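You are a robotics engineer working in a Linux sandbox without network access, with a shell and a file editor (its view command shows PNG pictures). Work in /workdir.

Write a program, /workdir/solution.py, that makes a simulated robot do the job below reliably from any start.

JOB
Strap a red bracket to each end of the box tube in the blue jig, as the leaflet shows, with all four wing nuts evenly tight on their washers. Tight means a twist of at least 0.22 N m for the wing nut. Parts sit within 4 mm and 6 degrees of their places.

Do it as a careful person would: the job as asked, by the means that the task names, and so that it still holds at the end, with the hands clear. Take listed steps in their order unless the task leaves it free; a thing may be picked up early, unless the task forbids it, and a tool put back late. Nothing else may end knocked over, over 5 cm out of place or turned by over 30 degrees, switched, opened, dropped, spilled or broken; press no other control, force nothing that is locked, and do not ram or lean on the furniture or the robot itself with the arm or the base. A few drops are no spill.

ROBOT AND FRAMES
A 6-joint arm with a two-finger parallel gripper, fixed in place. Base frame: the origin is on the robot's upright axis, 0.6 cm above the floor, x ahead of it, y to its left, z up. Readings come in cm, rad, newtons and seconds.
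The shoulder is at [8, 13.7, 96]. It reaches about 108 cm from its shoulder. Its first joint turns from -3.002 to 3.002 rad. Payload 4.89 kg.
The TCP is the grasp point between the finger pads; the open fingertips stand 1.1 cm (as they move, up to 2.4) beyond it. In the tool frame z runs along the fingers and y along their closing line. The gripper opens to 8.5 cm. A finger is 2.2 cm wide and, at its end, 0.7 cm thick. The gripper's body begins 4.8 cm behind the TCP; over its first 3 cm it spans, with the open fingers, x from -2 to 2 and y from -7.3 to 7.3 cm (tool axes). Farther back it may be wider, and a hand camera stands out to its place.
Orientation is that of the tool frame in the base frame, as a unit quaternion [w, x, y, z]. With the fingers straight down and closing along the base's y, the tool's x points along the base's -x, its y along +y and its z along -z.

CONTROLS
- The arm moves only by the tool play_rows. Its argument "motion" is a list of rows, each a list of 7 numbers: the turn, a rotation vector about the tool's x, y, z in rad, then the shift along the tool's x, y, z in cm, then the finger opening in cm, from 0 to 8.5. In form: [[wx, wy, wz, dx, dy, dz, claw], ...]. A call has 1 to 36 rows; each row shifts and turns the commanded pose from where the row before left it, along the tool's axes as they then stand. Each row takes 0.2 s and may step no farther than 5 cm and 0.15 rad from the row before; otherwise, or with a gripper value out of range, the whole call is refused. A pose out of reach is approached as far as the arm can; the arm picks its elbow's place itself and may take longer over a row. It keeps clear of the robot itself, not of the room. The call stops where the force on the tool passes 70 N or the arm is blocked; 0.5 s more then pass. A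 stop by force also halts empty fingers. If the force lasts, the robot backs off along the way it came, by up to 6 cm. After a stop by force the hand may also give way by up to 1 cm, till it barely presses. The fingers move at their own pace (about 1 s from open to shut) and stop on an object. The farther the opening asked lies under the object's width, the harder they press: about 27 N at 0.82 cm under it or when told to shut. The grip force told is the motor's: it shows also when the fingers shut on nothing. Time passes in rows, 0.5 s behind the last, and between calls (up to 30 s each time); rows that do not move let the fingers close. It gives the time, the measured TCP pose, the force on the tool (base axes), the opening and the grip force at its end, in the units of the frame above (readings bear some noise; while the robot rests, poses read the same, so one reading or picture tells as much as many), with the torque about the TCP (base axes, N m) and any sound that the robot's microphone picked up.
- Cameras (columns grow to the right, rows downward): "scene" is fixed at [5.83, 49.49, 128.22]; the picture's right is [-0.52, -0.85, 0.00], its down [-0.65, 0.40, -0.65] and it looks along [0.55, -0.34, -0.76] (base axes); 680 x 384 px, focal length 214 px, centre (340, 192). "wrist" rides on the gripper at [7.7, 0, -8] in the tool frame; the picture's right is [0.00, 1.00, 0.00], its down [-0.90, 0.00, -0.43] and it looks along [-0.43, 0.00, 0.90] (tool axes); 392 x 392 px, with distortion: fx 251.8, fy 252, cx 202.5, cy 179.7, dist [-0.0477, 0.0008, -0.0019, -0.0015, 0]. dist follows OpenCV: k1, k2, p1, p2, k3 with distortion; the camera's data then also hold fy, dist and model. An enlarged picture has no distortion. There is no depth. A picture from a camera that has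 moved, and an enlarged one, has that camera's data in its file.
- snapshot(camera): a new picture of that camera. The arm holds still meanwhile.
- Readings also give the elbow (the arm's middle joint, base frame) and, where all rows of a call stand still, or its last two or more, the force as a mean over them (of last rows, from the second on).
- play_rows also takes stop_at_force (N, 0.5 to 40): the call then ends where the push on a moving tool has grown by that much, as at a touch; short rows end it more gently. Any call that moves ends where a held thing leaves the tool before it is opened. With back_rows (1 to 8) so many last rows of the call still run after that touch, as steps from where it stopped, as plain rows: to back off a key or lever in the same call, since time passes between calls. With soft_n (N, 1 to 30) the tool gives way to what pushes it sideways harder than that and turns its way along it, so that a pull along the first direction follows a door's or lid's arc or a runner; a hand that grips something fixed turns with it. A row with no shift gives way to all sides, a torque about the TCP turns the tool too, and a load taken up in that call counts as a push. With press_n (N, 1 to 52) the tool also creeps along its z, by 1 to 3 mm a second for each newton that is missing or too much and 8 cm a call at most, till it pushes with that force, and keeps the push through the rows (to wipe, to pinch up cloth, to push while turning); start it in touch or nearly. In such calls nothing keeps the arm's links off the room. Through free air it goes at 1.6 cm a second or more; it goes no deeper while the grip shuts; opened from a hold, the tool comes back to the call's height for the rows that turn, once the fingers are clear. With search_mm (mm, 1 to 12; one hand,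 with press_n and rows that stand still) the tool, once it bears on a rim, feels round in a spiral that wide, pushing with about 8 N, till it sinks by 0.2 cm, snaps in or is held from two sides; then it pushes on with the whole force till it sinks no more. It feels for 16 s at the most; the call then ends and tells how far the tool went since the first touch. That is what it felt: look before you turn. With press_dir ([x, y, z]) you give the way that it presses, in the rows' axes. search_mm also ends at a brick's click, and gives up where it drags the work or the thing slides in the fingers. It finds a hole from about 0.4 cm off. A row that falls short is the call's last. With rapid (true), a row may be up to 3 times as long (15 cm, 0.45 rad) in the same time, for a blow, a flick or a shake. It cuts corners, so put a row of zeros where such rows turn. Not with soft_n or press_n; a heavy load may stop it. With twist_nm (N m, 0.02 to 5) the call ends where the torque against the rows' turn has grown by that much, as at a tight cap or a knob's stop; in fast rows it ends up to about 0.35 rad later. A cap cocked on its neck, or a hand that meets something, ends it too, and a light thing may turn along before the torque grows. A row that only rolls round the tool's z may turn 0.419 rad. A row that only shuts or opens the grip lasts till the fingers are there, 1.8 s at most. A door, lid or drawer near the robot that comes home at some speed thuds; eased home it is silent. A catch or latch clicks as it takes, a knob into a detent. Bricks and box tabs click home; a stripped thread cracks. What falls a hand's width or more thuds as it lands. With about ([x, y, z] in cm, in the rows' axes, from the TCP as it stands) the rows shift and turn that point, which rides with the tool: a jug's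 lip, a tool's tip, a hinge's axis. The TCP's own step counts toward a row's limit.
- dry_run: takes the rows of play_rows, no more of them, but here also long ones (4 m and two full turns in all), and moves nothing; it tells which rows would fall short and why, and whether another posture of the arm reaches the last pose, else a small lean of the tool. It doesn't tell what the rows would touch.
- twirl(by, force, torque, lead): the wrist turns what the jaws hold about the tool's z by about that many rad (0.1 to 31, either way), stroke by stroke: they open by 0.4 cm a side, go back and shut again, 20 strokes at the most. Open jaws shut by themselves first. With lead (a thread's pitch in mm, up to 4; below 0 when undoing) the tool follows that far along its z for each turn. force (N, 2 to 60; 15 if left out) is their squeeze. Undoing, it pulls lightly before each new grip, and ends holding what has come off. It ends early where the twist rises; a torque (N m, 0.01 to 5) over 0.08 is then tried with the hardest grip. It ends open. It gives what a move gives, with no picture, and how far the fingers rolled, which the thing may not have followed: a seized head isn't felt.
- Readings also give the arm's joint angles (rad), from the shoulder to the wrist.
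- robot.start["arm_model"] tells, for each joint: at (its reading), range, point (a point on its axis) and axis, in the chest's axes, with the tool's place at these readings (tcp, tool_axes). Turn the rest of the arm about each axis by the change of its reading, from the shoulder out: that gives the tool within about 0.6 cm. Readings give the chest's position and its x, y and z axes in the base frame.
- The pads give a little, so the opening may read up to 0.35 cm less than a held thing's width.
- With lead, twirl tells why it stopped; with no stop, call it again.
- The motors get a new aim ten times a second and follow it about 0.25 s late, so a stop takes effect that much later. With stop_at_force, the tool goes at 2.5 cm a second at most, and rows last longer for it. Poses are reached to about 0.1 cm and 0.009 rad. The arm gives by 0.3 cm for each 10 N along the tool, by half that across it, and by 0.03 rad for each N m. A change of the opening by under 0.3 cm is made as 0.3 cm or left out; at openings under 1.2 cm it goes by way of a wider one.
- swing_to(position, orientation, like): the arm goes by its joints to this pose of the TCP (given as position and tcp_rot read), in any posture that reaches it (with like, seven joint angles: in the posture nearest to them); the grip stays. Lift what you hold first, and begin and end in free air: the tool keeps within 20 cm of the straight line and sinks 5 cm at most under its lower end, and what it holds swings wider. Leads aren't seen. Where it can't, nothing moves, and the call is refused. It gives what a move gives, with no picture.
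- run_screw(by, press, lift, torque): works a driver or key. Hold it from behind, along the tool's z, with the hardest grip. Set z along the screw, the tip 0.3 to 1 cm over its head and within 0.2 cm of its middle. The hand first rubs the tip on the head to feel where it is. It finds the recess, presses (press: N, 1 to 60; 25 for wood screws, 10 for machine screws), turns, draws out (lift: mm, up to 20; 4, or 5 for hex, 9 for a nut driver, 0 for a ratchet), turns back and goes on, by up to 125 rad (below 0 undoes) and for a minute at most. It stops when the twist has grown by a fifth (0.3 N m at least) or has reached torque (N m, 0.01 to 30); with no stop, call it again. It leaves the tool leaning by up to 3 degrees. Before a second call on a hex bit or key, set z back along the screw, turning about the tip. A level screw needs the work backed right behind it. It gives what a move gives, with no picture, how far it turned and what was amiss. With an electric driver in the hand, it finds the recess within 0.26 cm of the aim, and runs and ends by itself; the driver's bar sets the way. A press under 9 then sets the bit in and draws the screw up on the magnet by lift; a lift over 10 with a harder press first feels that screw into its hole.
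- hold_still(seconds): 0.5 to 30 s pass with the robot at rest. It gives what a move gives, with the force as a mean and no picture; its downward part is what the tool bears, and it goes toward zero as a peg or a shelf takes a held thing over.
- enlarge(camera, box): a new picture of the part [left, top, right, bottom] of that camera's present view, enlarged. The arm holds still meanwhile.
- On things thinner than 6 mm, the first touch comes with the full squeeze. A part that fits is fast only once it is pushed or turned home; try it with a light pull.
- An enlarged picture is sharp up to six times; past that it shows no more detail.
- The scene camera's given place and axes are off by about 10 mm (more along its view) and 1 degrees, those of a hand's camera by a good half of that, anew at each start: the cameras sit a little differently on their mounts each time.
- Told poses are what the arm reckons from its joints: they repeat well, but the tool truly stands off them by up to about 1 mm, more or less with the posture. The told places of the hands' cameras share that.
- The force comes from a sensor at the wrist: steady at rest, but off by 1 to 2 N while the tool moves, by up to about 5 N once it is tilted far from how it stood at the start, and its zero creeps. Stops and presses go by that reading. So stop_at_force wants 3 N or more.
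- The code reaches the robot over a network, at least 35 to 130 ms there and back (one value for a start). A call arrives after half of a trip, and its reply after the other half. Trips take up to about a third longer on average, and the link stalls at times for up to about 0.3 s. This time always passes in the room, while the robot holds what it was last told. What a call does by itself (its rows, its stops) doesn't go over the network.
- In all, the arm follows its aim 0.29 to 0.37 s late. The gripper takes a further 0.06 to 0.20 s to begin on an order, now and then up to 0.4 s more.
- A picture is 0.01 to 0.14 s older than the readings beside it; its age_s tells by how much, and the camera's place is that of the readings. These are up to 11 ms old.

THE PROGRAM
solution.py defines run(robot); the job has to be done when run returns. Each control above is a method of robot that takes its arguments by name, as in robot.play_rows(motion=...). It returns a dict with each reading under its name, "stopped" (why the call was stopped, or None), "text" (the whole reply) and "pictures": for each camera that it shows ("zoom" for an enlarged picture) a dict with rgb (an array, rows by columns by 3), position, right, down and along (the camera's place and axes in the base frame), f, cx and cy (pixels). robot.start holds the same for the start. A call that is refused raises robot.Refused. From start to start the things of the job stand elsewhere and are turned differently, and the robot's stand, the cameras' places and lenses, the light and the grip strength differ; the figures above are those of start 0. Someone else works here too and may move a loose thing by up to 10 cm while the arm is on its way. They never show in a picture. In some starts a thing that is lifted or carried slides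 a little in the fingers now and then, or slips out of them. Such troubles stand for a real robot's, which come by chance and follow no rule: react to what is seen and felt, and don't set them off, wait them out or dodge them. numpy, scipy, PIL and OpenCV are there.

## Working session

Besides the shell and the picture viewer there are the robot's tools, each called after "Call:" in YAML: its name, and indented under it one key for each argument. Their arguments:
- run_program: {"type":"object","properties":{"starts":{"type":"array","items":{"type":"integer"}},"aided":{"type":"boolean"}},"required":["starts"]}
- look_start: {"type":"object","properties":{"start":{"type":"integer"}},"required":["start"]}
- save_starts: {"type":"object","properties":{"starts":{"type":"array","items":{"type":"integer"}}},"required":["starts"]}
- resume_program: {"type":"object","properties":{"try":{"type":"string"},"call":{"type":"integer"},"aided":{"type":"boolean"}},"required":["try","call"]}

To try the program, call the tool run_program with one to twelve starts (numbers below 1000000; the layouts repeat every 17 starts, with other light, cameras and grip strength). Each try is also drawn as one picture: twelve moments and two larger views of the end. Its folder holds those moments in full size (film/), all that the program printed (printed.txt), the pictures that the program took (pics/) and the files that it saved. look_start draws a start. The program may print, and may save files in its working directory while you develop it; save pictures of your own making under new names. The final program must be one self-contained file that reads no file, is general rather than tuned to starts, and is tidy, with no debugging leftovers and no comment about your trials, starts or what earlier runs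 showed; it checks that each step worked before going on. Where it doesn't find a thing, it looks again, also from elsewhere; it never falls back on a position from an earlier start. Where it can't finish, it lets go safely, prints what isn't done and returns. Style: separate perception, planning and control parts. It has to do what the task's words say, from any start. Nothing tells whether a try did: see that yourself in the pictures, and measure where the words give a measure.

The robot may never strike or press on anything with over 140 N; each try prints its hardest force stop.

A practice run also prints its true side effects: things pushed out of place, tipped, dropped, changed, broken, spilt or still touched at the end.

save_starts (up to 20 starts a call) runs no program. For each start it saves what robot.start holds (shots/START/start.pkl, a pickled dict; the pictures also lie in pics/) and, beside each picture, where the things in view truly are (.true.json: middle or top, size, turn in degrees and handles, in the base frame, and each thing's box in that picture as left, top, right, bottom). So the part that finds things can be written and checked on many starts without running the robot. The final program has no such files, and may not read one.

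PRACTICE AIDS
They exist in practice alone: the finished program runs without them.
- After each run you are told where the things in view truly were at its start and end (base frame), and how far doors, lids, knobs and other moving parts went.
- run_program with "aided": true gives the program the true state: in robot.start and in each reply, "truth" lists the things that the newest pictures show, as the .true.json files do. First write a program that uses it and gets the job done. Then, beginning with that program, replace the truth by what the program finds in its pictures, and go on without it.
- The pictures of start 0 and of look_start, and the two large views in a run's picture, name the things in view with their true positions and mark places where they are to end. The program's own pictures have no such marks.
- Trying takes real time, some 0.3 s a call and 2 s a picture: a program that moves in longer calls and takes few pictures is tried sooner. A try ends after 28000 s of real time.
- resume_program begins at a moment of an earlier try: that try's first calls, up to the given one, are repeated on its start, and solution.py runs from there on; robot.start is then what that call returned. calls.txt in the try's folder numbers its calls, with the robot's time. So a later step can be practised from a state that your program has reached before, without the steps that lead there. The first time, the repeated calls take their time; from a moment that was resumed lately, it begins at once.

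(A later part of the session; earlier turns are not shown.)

```bash
cd /workdir && wc -l src/*.py && cat mk.sh && cat src/i3_wrench.py
```

```text
    96 src/a_geom.py
   157 src/b_shape.py
   290 src/c_parts.py
   179 src/d_fit.py
    99 src/e1_detect.py
    61 src/e2_jig.py
   139 src/e3_search.py
   108 src/f_kin.py
    78 src/g1_route.py
   197 src/g2_grasp.py
    54 src/g3_seats.py
   124 src/h_arm.py
   163 src/i1_scout.py
   185 src/i2_handle.py
   110 src/i3_wrench.py
   145 src/j_job.py
  2185 total
cat /workdir/src/*.py /workdir/dev/devhooks.py /workdir/dev/truthw.py "$@" > /workdir/solution.py; python -c "import ast;ast.parse(open('/workdir/solution.py').read())"
class Wrench:
    """Threads wing nuts on and tightens them, with the fingers on the hub between the wings."""

    WIDE = 5.2      # an opening that clears the wings
    ROLL = 2.9      # how far the wrist is rolled either way

    def __init__(self, handler, scout):
        self.handler, self.scout, self.pilot = handler, scout, handler.pilot
        self.arm, self.world = handler.arm, handler.world

    def _roll(self, tool):
        return self.arm.kin.inverse(tool, strict=False)[5]

    def start(self, tip, seat):
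        """Sets the held nut on the tip of a bolt and turns it, pressing lightly, until its thread has caught."""
        arm, pilot, nut = self.arm, self.pilot, self.pilot.held
        tip = turned(tip, EZ * (self._roll(tip @ inv(pilot.hold)) + self.ROLL - 0.3))
        self.handler.bring(tip, seat.entry, True)
        for k, offset in enumerate(self.handler.offers(seat.play)):
            if k:
                arm.line(shifted(arm.aim, 0.8 * EZ), 0.5)
                self.handler.bring(shifted(tip, offset), seat.entry, True)
            if abs(self.handler.lower(shifted(tip, offset), seat.push, 0.6, 1.0)) < 0.45:
                sunk = self._first_turn()
                if sunk is not None:
                    nut.pose = pose(frame_zx(EZ, (arm.pose @ pilot.hold)[:3, 0]), tip[:3, 3] - sunk * EZ)
                    nut.fitted, pilot.held = True, None
                    return arm.grip(self.WIDE)
        raise Setback(f"the {seat.name} did not catch its thread")

    def _first_turn(self):
        """Gives how far the held nut sank in its first turn; None if it is still free.

        The pull that tells is kept short, as the work lies loose in the jig.
        """
        arm = self.arm
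        centre, before, weight = (arm.pose @ self.pilot.hold)[:3, 3], self._roll(arm.pose), arm.force[2]
        jammed = arm.play([turned(arm.aim, -EZ * 0.145 * k, centre) for k in range(1, 37)], press_n=5, twist_nm=0.15)
        self.handler.check_hold(False)
        if jammed:
            back = self._roll(arm.pose) - before + 0.3
            arm.play([turned(arm.aim, EZ * back * s, centre) for s in eased(back / 0.14)], press_n=2)
        sunk = centre[2] - (arm.pose @ self.pilot.hold)[2, 3]
        DEV("first stroke: sunk", sunk, "h", (arm.pose @ self.pilot.hold)[2, 3] - self.world.jig[2, 3], "F", arm.force, arm.torque, "roll", self._roll(arm.pose))  # DEV
        arm.play([shifted(arm.aim, EZ * (arm.pose[2, 3] + 0.18 - arm.aim[2, 3]))] * 3)
        DEV("pull", arm.force[2] - weight, sunk - centre[2] + (arm.pose @ self.pilot.hold)[2, 3])  # DEV
        return float(np.clip(sunk, 0, 0.11)) if arm.force[2] < weight - 2 else None

    def _grasp(self, nut):
        """Shuts the fingers on a nut's hub, with the wrist rolled back as far as the wings allow."""
        arm = self.arm
        place = nut.pose[:3, 3] + EZ * (0.35 + fingertip(HUB))
        tool = min((pose(frame_zx(-EZ, s * nut.pose[:3, 0]), place) for s in (1, -1)),
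                   key=lambda T: (self._roll(T) + self.ROLL) % (2 * math.pi))
        if gap(arm.pose, tool)[0] < 1:
            back = self._roll(arm.aim) - self._roll(tool)
            arm.play([tool @ pose(rot(EZ * back * (1 - s))) for s in eased(abs(back) / 0.4)] + [tool])
        else:
            self.leave()
            if not self.pilot.travel(shifted(tool, 3 * EZ)) or arm.feel(tool, 6.0, 0.0):
                raise Setback("the fingers did not get round a wing nut")
        arm.grip(0)
        DEV("hub", arm.opening, "F", arm.force, arm.torque, "off", (inv(tool) @ arm.pose)[:3, 3], "roll", self._roll(arm.pose))  # DEV
        if abs(arm.opening - HUB) > 0.25:
            arm.grip(self.WIDE)
            raise Setback("a wing nut is not on its bolt as it should be")

    def _turn(self, nut, angle, step, **options):
        """Turns the nut in the fingers clockwise; gives how far it went."""
        arm = self.arm
        before, count = self._roll(arm.pose), math.ceil(abs(angle) / step)
        arm.play([arm.aim @ pose(rot(EZ * angle * k / count)) for k in (*range(1, count + 1), count, count)], **options)
        done = self._roll(arm.pose) - before
        nut.pose = shifted(turned(nut.pose, -EZ * done), -EZ * LEAD * done)
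        DEV("turned", done, "h", nut.pose[2, 3] - self.world.jig[2, 3], "F", arm.force, arm.torque, arm.opening)  # DEV
        return done

    def run(self, nut, height, step=0.2):
        """Runs a nut down to this height over the jig's plate. Tells if it got snug before."""
        while (angle := (nut.pose[2, 3] - self.world.jig[2, 3] - height) / LEAD) > 0.1:
            self._grasp(nut)
            self._turn(nut, min(angle, self.ROLL - self._roll(self.arm.aim)), step, twist_nm=0.1)
            snug = bool(self.arm.stopped)
            self.arm.grip(self.WIDE)
            if snug:
                return True
        return False

    def snug(self, nuts):
        """Runs the two nuts of a bracket down by turns, so that it stays level, until both bear on it."""
        for height in np.arange(6.79, 6.3, -0.04):
            nuts = [nut for nut in nuts[::-1] if not self.run(nut, height, 0.05)]
        return not nuts

    def tighten(self, nut, torque):
        """Turns a snug nut on in small steps until it resists with this torque."""
        arm = self.arm
        self._grasp(nut)
        zero, total = arm.torque[2], 0.0
        while arm.torque[2] - zero < torque and total < 1.5:
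            total += self._turn(nut, 0.03, 0.03)
        DEV("TIGHT", torque, total, arm.torque[2] - zero)  # DEV
        arm.grip(self.WIDE)

    def leave(self):
        """Lifts the open fingers off whatever nut they are round."""
        if self.pilot.space().clearance(self.arm.aim) < 1:
            self.arm.line(shifted(self.arm.aim, 3.5 * EZ), 1.5)
```

```bash
cd /workdir && cat src/j_job.py && cat src/h_arm.py
```

```text
# ======================================================================
# The job
# ======================================================================

def sight_jig(arm, eye):
    """The jig's rough pose from the fixed camera or, failing that, from the hand's as the hand turns on the spot."""
    def pictures():
        yield Picture(arm.robot.start["pictures"]["scene"])
        for turn in (0, 1.3, -2.6):
            arm.line(turned(arm.aim, EZ * turn))
            yield eye.take()

    for picture in pictures():
        T, score = fit_jig(picture, blue_patches(picture))
        if score > 0.3:
            return upright_jig(T)
    raise Setback("the blue jig was not found")


class Job:
    TRIES = 12      # picks, good and bad, that may be spent on one part

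    def __init__(self, robot, seats):
        self.seats, self.troubles = seats, (Setback, robot.Refused)
        self.arm = Arm(robot)
        eye = Eye(self.arm)
        self.world = World(sight_jig(self.arm, eye))
        self.pilot, self.planner = Pilot(self.arm, self.world), Planner(self.arm.kin, self.world)
        self.scout, self.handler = Scout(self.pilot, eye), Handler(self.pilot, eye)
        self.wrench = Wrench(self.handler, self.scout)

    def persist(self, step, tries):
        """Repeats a step, clearing up after setbacks, until it tells that it is done. Tells if it came to that."""
        for _ in range(tries):
            DEV_state(self)  # DEV
            try:
                if step():
                    return True
            except self.troubles as trouble:
                print(f"Setback: {trouble}.")
                DEV("SETBACK", trouble)  # DEV
                self.handler.recover()
        return False

    def fetch(self, kind, near):
        """A loose part of this kind, looked at closely: the one last handled, or else that nearest to a point."""
        loose = self.world.loose(kind) or [self.scout.search(kind)]
        if loose[0] is None:
            raise Lost(f"no loose {kind.name} was found")
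        return self.scout.locate(min(loose, key=lambda thing: (thing is not self.handler.last, norm(thing.middle - near))))

    def shift(self, thing, hop):
        """Takes a thing to a halt in the open; by a rough grasp if there is no proper one."""
        if hop is None or len(thing.misses) > 2:
            hop = self.planner.rough_hop(thing) or hop
        if hop is None:
            thing.exact = False
            raise Setback(f"there is no way to get hold of the {thing.kind.name}")
        self.handler.pick(thing, hop, False)
        self.handler.lay(hop.target)

    def clear_nut(self, passed):
        """A step towards having no loose nut on the jig, next to it or among the straps. Tells if none is left."""
        world = self.world
        zone = Boxes.join([JIG.boxes.at(world.jig).grown(2.5), *(strap.boxes for strap in world.loose(STRAP))])
        nuts = [thing for thing in world.parts_near(zone, 2.5) if thing.kind is NUT and passed.count(thing) < 4]
        if not nuts:
            return True
        nut = self.scout.locate(min(nuts, key=passed.count))
        passed.append(nut)
        if nut in world.parts_near(zone, 2.5):
            reserved = [spot for strap in world.loose(STRAP)[:1] for spot in self.planner.free_spots(strap, 1)]
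            self.shift(nut, self.planner.hop_to_stand(nut, reserved))
        return False

    def is_filled(self, seat):
        part = seat.part
        if part and part.kind is not NUT and not part.exact:
            if not (self.scout.examine(part, 0.8) and seat.takes(part, self.world)):
                part.fitted, part.exact, seat.part = False, False, None
        return seat.part is not None

    def next_seat(self):
        """The first seat that lacks its part. Parts that later ones hold in place are not checked again."""
        reached = max((seat.stage for seat in self.seats if seat.part), default=0)
        return next((seat for seat in self.seats if seat.stage >= reached and not self.is_filled(seat)), None)

    def fill(self, seat):
        """A step towards having a part in this seat. Tells if it is there."""
        world, planner = self.world, self.planner
        if seat.stage > 2 and not seat.strap(world).exact:
            self.scout.examine(seat.strap(world), 0.8)
        thing = self.fetch(seat.kind, seat.aim(world)[:3, 3])
        if thing.kind is NUT or not seat.takes(thing, world):
            if thing.kind is NUT:
                hop = planner.next_hop(thing, seat.goals(world), [])
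            else:
                hop = (planner.next_hop(thing, seat.goals(world), planner.free_spots(thing, 3))
                       or planner.next_hop(thing, seat.goals(world), planner.free_spots(thing, 8)))
            if hop is None or not hop.last or (len(thing.misses) > 3 and thing.kind is not WASHER):
                self.shift(thing, planner.hop_to_stand(thing) if thing.kind is NUT else None if hop and hop.last else hop)
                return False
            self.handler.pick(thing, hop, True)
            if thing.kind is not NUT:
                self.handler.insert(hop.target, seat)
                return False
            self.wrench.start(hop.target, seat)
        seat.part, thing.fitted = thing, True
        if thing.kind is NUT:
            self.wrench.run(thing, 6.9)
            self.wrench.leave()
        return True

    def do(self):
        if not self.world.surveyed:  # DEV
            self.scout.get_bearings()
        passed = []
        if not any(seat.part for seat in self.seats):  # DEV
            self.persist(lambda: self.clear_nut(passed), self.TRIES)
        for _ in range(len(self.seats) + 5):
            seat = self.next_seat()
            if seat is None:
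                break
            DEV("=====", seat.name, self.arm.reply["time_s"])  # DEV
            if not self.persist(lambda: self.fill(seat), self.TRIES):
                raise Lost(f"the {seat.name} could not be put in place")
        DEV_state(self)  # DEV
        nuts = [seat.part for seat in self.seats if seat.kind is NUT]
        for pair in (nuts[2:], nuts[:2]):
            DEV("SNUG", self.wrench.snug(pair))
        self.wrench.leave()
        DEV_state(self)  # DEV
        for torque in (0.2, 0.36):
            for k in (0, 1, 3, 2):
                self.wrench.tighten(nuts[k], torque)
        self.wrench.leave()
        for thing in nuts + self.world.all(BRACKET):
            self.scout.examine(thing, 0.5)
        DEV_state(self)  # DEV


class Lost(Exception):
    pass


# ======================================================================
# Control: the arm and the hand's camera
# ======================================================================

class Setback(Exception):
    """A step did not work out; it may be tried anew."""


class Arm:
    """Moves the tool to poses given in the base frame, and keeps the latest readings."""

    GIVE = 0.03     # cm that the arm yields along the tool for each newton

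    def __init__(self, robot):
        self.robot = robot
        self.kin = Kinematics(robot.start)
        self._take(robot.start)
        self.aim, self.claw = self.pose, self.opening

    def _take(self, reply):
        w, x, y, z = reply["tcp_rot"]
        self.pose = pose(Rotation.from_quat([x, y, z, w]).as_matrix(), reply["position"])
        self.force, self.torque = np.array(reply["wrist_force"], float), np.array(reply["torque"], float)
        self.opening, self.squeeze = reply["opening"], reply["finger_force"]
        self.stopped, self.text = reply["stopped"], reply["text"]
        self.reply = reply  # DEV

    def play(self, poses, **options):
        """Leads the tool through the poses, a row each. Gives why it stopped early, or None."""
        for first in range(0, len(poses), 36):
            part = [self.aim, *poses[first:first + 36]]
            steps = [inv(a) @ b for a, b in itertools.pairwise(part)]
            rows = np.array([[*rotvec(D[:3, :3]), *D[:3, 3], np.clip(self.claw, 0, 8.5)] for D in steps])
            rapid = not options and np.linalg.norm(rows[:, :3], axis=1).max() > 0.148
            self._take(self.robot.play_rows(motion=rows.round(6).tolist(), **({"rapid": True} if rapid else options)))
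            self.aim = self.pose if self.stopped else part[-1]
            if self.stopped:
                break
            if "press_n" in options:
                crept = apply(inv(self.aim), self.pose[:3, 3]) * ((1, 1, 1) if "search_mm" in options else EZ)
                self.aim = self.aim @ pose(None, crept - EZ * self.GIVE * (self.force @ self.aim[:3, 2]))
        return self.stopped

    def follow(self, poses):
        """Goes along a route that should be free."""
        if self.play(poses) or gap(self.pose, poses[-1])[0] > 1.5:
            self.aim = self.pose
            raise Setback(f"a move was cut short ({self.stopped})")
        self.aim = blend(self.aim, self.pose, 0.5)

    def line(self, T, step=2.5, **options):
        shift, turn = gap(self.aim, T)
        return self.play([blend(self.aim, T, s) for s in eased(max(shift / step, turn / 0.1))], **options)

    def settle(self, T):
        """Goes to a pose close by, and makes up for what the first move leaves."""
        self.line(T)
        for _ in range(2):
            shift, turn = gap(T, self.pose)
            if shift > 0.07 or turn > 0.008:
                self.aim = self.pose
                self.line(T)

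    def feel(self, T, force=4.0, slow=0.7):
        """Goes straight to T, the last of the way slowly, unless it touches something first. Tells if it did.

        A jolt can pass for a touch, so only a stop that comes twice at the same place counts.
        """
        start, last = self.aim, -1.0
        length = gap(start, T)[0]
        for _ in range(6):
            done = (self.aim - start)[:3, 3] @ unit((T - start)[:3, 3])
            if done < last + 0.06:
                break
            marks, last = [done], done
            while marks[-1] < length - 1e-6:
                brisk = len(marks) > (4 if done else 1) and marks[-1] + 0.4 < length - slow
                marks.append(min(length, marks[-1] + (0.4 if brisk else 0.12)))
            if len(marks) < 2 or not self.play([blend(start, T, m / length) for m in marks[1:]], stop_at_force=force):
                return False
        return True

    def grip(self, opening):
        self.claw = opening
        self.play([self.aim] * 2)

    def rest(self, seconds=0.5):
        self._take(self.robot.hold_still(seconds=seconds))


class Eye:
    """The camera on the hand."""

    def __init__(self, arm):
        self.arm = arm
        shot = arm.robot.snapshot(camera="wrist")["pictures"]["wrist"]
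        self.whole = Picture(shot)
        self.told_mount = inv(arm.pose) @ self.whole.told
        self.correction = np.eye(4)

    @property
    def mount(self):
        return self.told_mount @ self.correction

    def take(self, middle=None, half=185.0):
        """A picture of the square around a pixel of the whole view."""
        half = float(np.clip(half, 33, 185))
        u, v = np.clip(self.whole.size / 2 if middle is None else middle, half, self.whole.size - half).tolist()
        box = [int(u - half), int(v - half), int(u + half), int(v + half)]
        picture = Picture(self.arm.robot.enlarge(camera="wrist", box=box)["pictures"]["zoom"], self.correction)
        picture.tool = picture.told @ inv(self.told_mount)
        opening = self.arm.opening
        picture.hand = Boxes.join([finger_boxes(opening).grown(0.08), knuckle_boxes(opening).grown(0.1)]).at(picture.tool)
        DEV_picture(picture, self)  # DEV
        return picture

    def frame(self, points, border=1.0):
        """A picture that just holds these points with a border (cm) around them."""
        self.whole.camera = self.arm.pose @ self.mount
        uv = np.clip(self.whole.project(points), 0, self.whole.size)
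        half = np.ptp(uv, axis=0).max() / 2 + border * self.whole.pixels_per_cm(points.mean(0))
        return self.take((uv.min(0) + uv.max(0)) / 2, half)
```

```bash
cd /workdir && cat src/i2_handle.py src/i1_scout.py src/g3_seats.py
```

```text
class Handler:
    """Picks things up and puts them down."""

    GENTLY = np.array([-0.22, 0.1, 0.42, 0.74])     # the steps in which the fingers squeeze a thin rim

    def __init__(self, pilot, eye):
        self.pilot, self.eye, self.arm, self.world = pilot, eye, pilot.arm, pilot.world
        self.last = None        # the thing taken last
        self.origin = None      # the tool's pose as it took that thing
        self.width = 0.0        # the fingers' opening on that thing

    def _opening_for(self, tool, width, thing):
        """How far the fingers may open around a thing without meeting anything else."""
        others = self.world.obstacles(thing)[1:]
        least = min(0.2, finger_boxes(width + Grasps.PLAY).at(tool).clearance(others) - 0.01)
        return next(min(8.5, width + play) for play in (1.8, 1.4, 1.0, 0.75, Grasps.PLAY)
                    if finger_boxes(width + play).at(tool).clearance(others) > least)

    def _standoff(self, tool, opening, length=5.0):
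        """A pose from which the open hand can go straight to the tool pose."""
        space = Space(self.arm.kin, self.world.obstacles(), opening)
        least = min(0.2, space.clearance(tool) - 0.03)
        up = unit(EZ - tool[:3, 1] * tool[2, 1])
        for share in (0.0, 0.3, 0.6):
            way = unit(share * up - (1 - share) * tool[:3, 2])
            if all(space.clearance(shifted(tool, d * way)) > least for d in np.arange(0.5, length + 0.1, 0.5)):
                return shifted(tool, length * way)
        return shifted(tool, length * up)

    def pick(self, thing, hop, exactly):
        """Takes a thing and lifts it. With exactly, it has to sit in the fingers as planned."""
        arm, tool = self.arm, thing.pose @ hop.grasp
        opening = self._opening_for(tool, hop.width, thing)
        thing.misses.append(tool)
        if not self.pilot.travel(self._standoff(tool, opening)):
            arm.grip(opening)
            if not self.pilot.travel(self._standoff(tool, opening)):
                raise Setback(f"no clear way to the {thing.kind.name}")
        self.world.disturb(thing.boxes, 0.6)
        if len(thing.misses) == 1 and not self._still_there(thing):
            raise Setback(f"the {thing.kind.name} has been moved")
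        arm.grip(opening)
        tool = self._reach_round(thing, tool, hop.width)
        for asked in hop.width - self.GENTLY if thing.kind is WASHER else [0]:
            arm.grip(asked)
        DEV("gripped", arm.opening, "of", hop.width, arm.squeeze, "F", arm.force, "off", (inv(tool) @ arm.pose)[:3, 3])  # DEV
        if arm.opening < arm.claw + 0.12 or (exactly and not -0.2 - 0.15 * thing.kind.round < arm.opening - hop.width < 0.14):
            arm.grip(opening)
            raise Setback(f"the fingers did not get the {thing.kind.name}")
        off = (inv(tool) @ arm.pose)[:3, 3] * (1, 0, 1)
        self.pilot.held, self.pilot.hold = thing, shifted(inv(hop.grasp), -off)
        self.last, self.origin, self.width = thing, arm.pose, arm.opening
        if arm.feel(shifted(arm.aim, 1.4 * EZ), 25, 0.0):
            raise Setback(f"the {thing.kind.name} is caught on something")
        arm.line(shifted(arm.aim, 2.6 * EZ), 1.5)
        self.check_hold(exactly)

    def _still_there(self, thing):
        picture, screens = self.eye.frame(apply(thing.pose, thing.shape.corners)), self.world.obstacles(thing)[1:]
        T, score = fit(thing.shape, thing.pose, [picture], NEAR, FLAT, screens)
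        DEV_fit("last look", thing, T, score, [picture], self.world)  # DEV
        hidden = picture.edges(thing.shape, thing.pose, screens)[1].sum() < 20
        return hidden or (score > 0.7 * thing.kind.sure and thing.kind.miss(T, thing.pose)[0] < 0.3)

    def _reach_round(self, thing, tool, width):
        """Brings the open fingers round a thing; if it lies low, they feel for the floor. Gives the pose taken."""
        arm = self.arm
        floor = self.world.floor(thing.middle, thing)
        if finger_boxes(width).at(tool).lowest() - floor < 0.2:
            height = finger_boxes(arm.claw).at(tool).lowest() - floor
            touched = arm.feel(shifted(tool, 0.3 * EZ), slow=0.1) or arm.feel(shifted(tool, -(height + 0.3) * EZ), 3.0, 1.0)
            short = (arm.pose[2, 3] - tool[2, 3] + height) * touched
            DEV("touch floor", touched, short, "height", height)  # DEV
            if short < 0.2 or short < height + 0.1:
                tool = shifted(tool, short * (short < 0.2) * EZ)
                arm.line(tool)
                return tool
        elif not arm.feel(tool) or gap(arm.pose, tool)[0] < 0.15:
            return tool
        raise Setback(f"the fingers met something on their way round the {thing.kind.name}")

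    def holding(self):
        return self.arm.opening > max(self.arm.claw + 0.12, 0.3 * self.width)

    def check_hold(self, exactly):
        """Makes sure that the thing is still held. With exactly, looks how it sits: it may have slid or swung."""
        thing, arm = self.pilot.held, self.arm
        if not self.holding():
            raise Setback(f"the {thing.kind.name} slipped out of the fingers")
        if exactly:
            picture = self.eye.frame(apply(arm.pose @ self.pilot.hold, thing.shape.corners), 0.9)
            pinch = picture.tool @ pose(None, EZ * (fingertip(arm.opening) - 0.4))
            thing.pose = picture.tool @ self.pilot.hold
            T, score = fit_in_hand(thing, picture, pinch)
            DEV_fit("in hand", thing, T, score, [picture], self.world, pinch)  # DEV
            if score < 0.9 * thing.kind.sure:
                raise Setback(f"the {thing.kind.name} does not sit in the fingers as it should")
            thing.pose, self.pilot.hold = T, inv(picture.tool) @ T

    def bring(self, target, height, exactly):
        """Carries the held thing to that height over a target pose."""
        arm, pilot, over = self.arm, self.pilot, shifted(target, height * EZ)
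        tool = over @ inv(pilot.hold)
        if not any(pilot.travel(shifted(tool, above * EZ)) for above in (0, 2, 4)):
            raise Setback(f"no clear way for the {pilot.held.kind.name}")
        for _ in range(3):
            self.check_hold(exactly)
            tool = over @ inv(pilot.hold)
            if Space(arm.kin, self.world.obstacles(pilot.held), arm.opening).clearance(tool) < 0.1:
                raise Setback(f"the {pilot.held.kind.name} has swung too far in the fingers")
            shift, turn = gap(arm.aim, tool)
            if exactly or shift > 0.5:
                arm.settle(tool)
            if shift < 0.5 and turn < 0.06:
                break

    def offers(self, play):
        """Offsets with which to offer a part to its seat; its place is least sure across the closing line."""
        along = unit(self.arm.pose[:3, 1] * (1, 1, 0))
        steps = ((0, 0), (1, 0), (-1, 0), (0, 0.9), (0, -0.9), (2, 0), (-2, 0), (3, 0), (-3, 0))
        return [play * (a * np.cross(along, EZ) + b * along) for a, b in steps]

    def lower(self, target, force, beyond, slow):
        """Lowers the held thing until it bears on something; gives its height over the target then."""
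        self.arm.feel(shifted(target, -beyond * EZ) @ inv(self.pilot.hold), force, slow)
        height = (self.arm.pose @ self.pilot.hold)[2, 3] - target[2, 3]
        DEV("height", height, "lateral", ((self.arm.pose @ self.pilot.hold)[:3, 3] - target[:3, 3]) @ self.world.jig[:3, :2], "F", self.arm.force, self.arm.torque, self.arm.opening)  # DEV
        if not self.holding():
            raise Setback(f"the {self.pilot.held.kind.name} was pushed out of the fingers")
        return height

    def lay(self, target):
        """Puts the held thing down in the open."""
        self.bring(target, 2.5, False)
        self.arm.feel(shifted(self.arm.aim, -4 * EZ), 4.0, 2.3)
        self.pilot.held.misses.clear()
        self.pilot.held.halts.append(target)
        self.release()

    def insert(self, target, seat):
        """Lowers the held thing into its seat and lets go."""
        self.bring(target, seat.entry, True)
        height = None
        for offset in self.offers(seat.play):
            if height is not None:
                self.arm.line(shifted(self.arm.aim, 0.5 * EZ))
                self.check_hold(True)
                self.arm.settle(shifted(target, offset + (height + 0.5) * EZ) @ inv(self.pilot.hold))
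            height = self.lower(shifted(target, offset), seat.push, seat.drop + 0.4 + Arm.GIVE * seat.push, seat.entry)
            if height < (0.22 if seat.drop else 0.4):
                return self.release()
        raise Setback(f"the {seat.name} would not go into its place")

    def release(self):
        """Lets go and draws the hand back."""
        thing, arm = self.pilot.held, self.arm
        thing.pose, self.pilot.held = arm.pose @ self.pilot.hold, None
        self.world.disturb(thing.boxes, 0.4)
        arm.grip(self._opening_for(arm.pose, arm.opening + 0.1, thing))
        self.withdraw()

    def withdraw(self):
        self.arm.line(self._standoff(self.arm.pose, self.arm.opening), 1.5)

    def recover(self):
        """After a setback: puts back what the hand holds, notes what it has lost, and gets it clear."""
        arm, pilot, thing = self.arm, self.pilot, self.pilot.held
        arm.rest(1.0)
        arm.aim = arm.pose
        self.world.disturb(hand_boxes(arm.opening).at(arm.pose), 1.5)
        if thing is not None and self.holding():
            if gap(arm.pose, self.origin)[0] > 2:
                arm.line(shifted(arm.aim, 2 * EZ), 1.0)
                pilot.travel(shifted(self.origin, 3 * EZ))
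            arm.feel(shifted(arm.aim, EZ * (self.world.bench - arm.aim[2, 3])), 5.0, 50)
            self.release()
        elif thing is not None:
            T, pilot.held = arm.pose @ pilot.hold, None
            middle = apply(T, thing.shape.middle)
            thing.pose = thing.shape.resting(T[:3, :3], middle, self.world.floor(middle, thing))
            self.world.disturb(thing.boxes, 6.0)
        if pilot.space().clearance(arm.aim) < 1:
            self.withdraw()


class Pilot:
    """Takes the hand, and the thing it holds, about the workplace without touching anything."""

    def __init__(self, arm, world):
        self.arm, self.world = arm, world
        self.held, self.hold = None, None

    def space(self):
        world = self.world
        unknown = [] if world.surveyed else [World.UNSURVEYED.at(world.jig)]
        load = None if self.held is None else self.held.shape.boxes.at(self.hold)
        return Space(self.arm.kin, Boxes.join([world.obstacles(self.held), *unknown]), self.arm.opening, load)

    def travel(self, T):
        """Goes to a tool pose; tells if there was a clear way."""
        route = self.space().route(self.arm.aim, T, 4.5 if self.held is None else 3.0, self.world.bench + 7)
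        if route is not None:
            self.arm.follow(route + route[-1:])
        return route is not None


class Scout:
    """Carries the camera to where it is needed, and keeps what is known of the workplace up to date."""

    STATIONS = ((-43, -5), (-43, 15), (-20, 15), (-20, -7), (3, -7), (3, 15), (25, 15), (25, -7))

    def __init__(self, pilot, eye):
        self.pilot, self.eye, self.arm, self.world = pilot, eye, pilot.arm, pilot.world

    def view(self, target, distances, elevations, azimuths, suits=lambda eye: True):
        """Aims the camera at a point; angles are in degrees, azimuths against the jig's y. Tells if it could."""
        if self.arm.opening < 8 and Space(self.arm.kin, self.world.obstacles(), 8.5).clearance(self.arm.aim) > 0.5:
            self.arm.grip(8.5)
        ahead = azimuth(self.world.jig[:3, 1])
        poses = self.pilot.space().viewpoints(self.eye.mount, target, distances, np.radians(elevations),
                                              ahead + np.radians(azimuths), self.arm.aim)
        return any(suits((T @ self.eye.mount)[:3, 3]) and self.pilot.travel(T) for T in poses)

    def overviews(self, targets, distance, elevation, turn):
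        """A whole picture of each of these points."""
        return [self.eye.take() for target in targets
                if any(self.view(target, distance + np.array([0, 6, 12]), elevation - np.array([0, 10, 20]), turn + np.array(sides))
                       for sides in ([0], [25, -25, 50, -50]))]

    def close_ups(self, thing, count, border, elevations=(62, 45)):
        """Pictures of a thing from well separated sides that leave it in open view."""
        middle, pictures = thing.middle, []
        points = apply(thing.pose, thing.shape.points[::7])
        screens, distance = self.world.obstacles(thing)[1:], 14 + 1.5 * thing.shape.radius

        def suits(eye, apart, shown):
            return (all(angle_between(eye - middle, p.eye - middle) > rad(apart) for p in pictures)
                    and np.mean(screens.entry(eye, points) > 0.99) >= shown)

        for apart, shown in ((42, 0.9), (35, 0.7), (35, 0.4), (25, 0.0)):
            while len(pictures) < count and self.view(
                    middle, (distance, distance + 7), np.add(elevations, 0 if pictures else 9), range(-180, 180, 30),
                    lambda eye: suits(eye, apart, shown)):
                pictures.append(self.eye.frame(points, border))
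        return pictures

    def get_bearings(self):
        """Finds out exactly where the jig is, how the camera sits on the hand, and what lies where."""
        world = self.world
        for picture in self.overviews([world.jig[:3, 3]], 36, 75, 0):
            world.jig = upright_jig(fit_jig(picture, [*blue_patches(picture), world.jig])[0])
        ring = ((65, 0), (38, 0), (38, 80), (65, 130), (95, 90), (95, 0), (95, -90), (65, -130), (38, -80))
        of_jig = [self.eye.take() for elevation, turn in ring
                  if self.view(world.jig[:3, 3], (23, 27, 32), (elevation, 0.7 * elevation + 20), [turn])]
        for reach in ((1.6, 1.2, 0.8, 0.5), (0.8, 0.5), ()):
            self._calibrate(of_jig, reach, None)
        pictures = of_jig + self.overviews(self._stations(), 36, 78, 0) + self.overviews([apply(world.jig, (0, 24, 10))], 45, 38, 0)
        world.things.append(Thing(LEAFLET, find_leaflet(pictures, world)))
        for kind, count in STOCK.items():
            for T in itertools.islice(candidates(kind, pictures, world, False), count):
                world.things.append(Thing(kind, T))
        world.surveyed = True
        before = world.jig
        self._calibrate(of_jig, (), self._touch_plate())
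        for thing in world.things:
            thing.pose = world.jig @ inv(before) @ thing.pose
        for thing in world.all(BATTEN_BOARD) + world.all(PEG_BOARD) + world.all(NUT):
            if not self.examine(thing, 0.85):
                world.things.remove(thing)

    def _stations(self):
        return apply(self.world.jig, [(x, y, 0) for x, y in self.STATIONS])

    def _touch_plate(self):
        """The height of the jig's plate by a touch where it is bare, or None."""
        over = self.world.jig @ pose(frame_zx(-EZ, -EY), (0, 0, fingertip(0)))
        spots = [over @ pose(None, (x, y, 0)) for x in (0, -4, 4) for y in (0, -1.5, 1.5)]
        others = Boxes.join([thing.boxes for thing in self.world.things])
        self.arm.grip(0)
        for spot in sorted(spots, key=lambda T: -min(6.0, others.distance(T[:3, 3])[0]))[::3]:
            if self.pilot.travel(shifted(spot, 3 * EZ)):
                touched = self.arm.feel(shifted(spot, -0.8 * EZ), slow=1.6)
                height = self.arm.pose[2, 3] - fingertip(0)
                self.arm.line(shifted(spot, 7 * EZ))
                DEV("touch", height - self.world.jig[2, 3])  # DEV
                if touched and abs(height - self.world.jig[2, 3]) < 0.5:
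                    return height
        return None

    def _calibrate(self, pictures, reach, height):
        fits = [(p, *fit(JIG, self.world.jig, [p], (*reach, 0.3, 0.2, 0.1))) for p in pictures]
        best = max((score for _, _, score in fits), default=0)
        sightings = [(p, T) for p, T, score in fits if score > max(0.25, 0.7 * best)]
        if len(sightings) < 3:
            raise Setback("the jig could not be made out")
        self.eye.correction, self.world.jig = calibrate(sightings, height)
        DEV("calibrate", [round(s, 2) for _, _, s in fits], self.eye.correction[:3, 3], self.world.jig[:3, 3])  # DEV
        for picture in pictures:
            picture.camera = picture.told @ self.eye.correction

    def examine(self, thing, strictness=1.0):
        """Finds a thing's exact pose near where it is thought to be. Tells if it is there."""
        for _ in range(2):
            pictures = self.close_ups(thing, 3, 1.5)
            T, score = recognise(thing, pictures, self.world)
            DEV_fit("examine", thing, thing.pose if T is None else T, score, pictures, self.world)  # DEV
            if score < 0.7 * strictness * thing.kind.sure:
                return False
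            shift, turn = thing.kind.miss(T, thing.pose)
            if shift > 0.4 or turn > 0.3:
                thing.misses.clear()
            thing.exact = score > strictness * thing.kind.sure
            if thing.exact or not thing.fitted:
                thing.pose = T
            if shift < 1.3:
                break
        return thing.exact

    def search(self, kind, near=None, rounds=4):
        """Looks for such a thing that is not among the known ones: round a place, then all over. None if in vain."""
        looks = [(self._stations(), 34, 80, [0], 1.0), (self._stations(), 28, 62, [60, -60], 0.85),
                 (self._stations(), 27, 85, [20, 160], 0.75)]
        if near is not None:
            looks.insert(0, ([near], 28, 72, [0, 90, -90], 0.9))
        for targets, distance, elevation, turns, strictness in looks[:rounds]:
            pictures = [picture for turn in turns for picture in self.overviews(targets, distance, elevation, turn)]
            for T in itertools.islice(candidates(kind, pictures, self.world, True), 3):
                thing = Thing(kind, T)
                self.world.things.append(thing)
                if self.examine(thing, strictness):
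                    return thing
                self.world.things.remove(thing)
        return None

    def locate(self, thing):
        """The thing, or one like it, with its own pose and those of the loose parts beside it known exactly."""
        if not thing.exact and not self.examine(thing):
            self.world.things.remove(thing)
            kind, thing = thing.kind, self.search(thing.kind, thing.middle, 2)
            if thing is None:
                raise Setback(f"a {kind.name} is not where it was")
        for other in self.world.parts_near(thing.boxes, 2.5):
            if not (other.exact or other.fitted or self.examine(other, 0.85)):
                self.world.things.remove(other)
                self.search(other.kind, other.middle, 1)
        return thing


@dataclass
class Seat:
    """A part's place in the assembly."""
    name: str
    stage: int              # its step in the leaflet
    kind: Kind
    place: np.ndarray       # in the jig's frame
    entry: float            # the height from which the part is lowered
    push: float             # the force with which it is lowered
    play: float = 0.15      # by how much the aim is changed when it does not go in
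    drop: float = 0.0       # how far it has to fall from the fingers
    part: Thing = None

    def takes(self, thing, world):
        """Whether a thing sits here."""
        shift, turn = self.kind.miss(thing.pose, world.jig @ self.place)
        return shift < 0.39 and turn < rad(5.5)

    def aim(self, world):
        """The pose to bring a part to; what goes over the bolts is aimed at them as they stand."""
        T = world.jig @ self.place
        if self.kind in (STRAP, TUBE):
            return T
        tips = apply(self.strap(world).pose, [(s * BOLT_X, 0, BOLT_TOP) for s in (1, -1)])
        if self.kind is BRACKET:
            line = tips[0] - tips[1]
            return pose(frame_zx(EZ, line * (line @ T[:3, 0])), (*(tips.mean(0) + 0.03 * T[:3, 1])[:2], T[2, 3]))
        return pose(T[:3, :3], (*min(tips, key=lambda tip: norm(tip - T[:3, 3]))[:2], T[2, 3]))

    def strap(self, world):
        return min(world.all(STRAP), key=lambda strap: norm(strap.middle - apply(world.jig, self.place[:3, 3])))

    def goals(self, world):
        turns = [pose(rot(EZ * k * math.pi / 6)) for k in range(12)] if self.kind is NUT else self.kind.twins
        return [(0.0, shifted(self.aim(world) @ turn, self.drop * EZ)) for turn in turns]


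def leaflet_seats():
    """All seats in the leaflet's order. That of a nut is the tip of its bolt."""
    ends = (("left", -1), ("right", 1))
    bolts = [(f"{end} {side}", s * POCKET_X, y) for end, s in ends for side, y in (("rear", BOLT_X), ("front", -BOLT_X))]
    top = BAR + TUBE_HEIGHT + SHEET

    def across(s, x, z):
        return pose(rot(EZ * -s * math.pi / 2), (s * x, 0, z))

    return ([Seat(f"{end} strap", 1, STRAP, across(s, POCKET_X + 0.04, 0), 2.5, 8, 0.25) for end, s in ends]
            + [Seat("tube", 2, TUBE, pose(None, (0, 0, BAR + TUBE_HEIGHT / 2)), 3.6, 12, 0.25)]
            + [Seat(f"{end} bracket", 3, BRACKET, across(s, POCKET_X, top), 4.2, 5) for end, s in ends]
            + [Seat(f"{bolt} washer", 4, WASHER, pose(None, (x, y, top + WASHER_HEIGHT / 2)), 2.1, 4, drop=0.35)
               for bolt, x, y in bolts]
            + [Seat(f"{bolt} wing nut", 5, NUT, pose(None, (x, y, BOLT_TOP)), 1.5, 4) for bolt, x, y in bolts])
```

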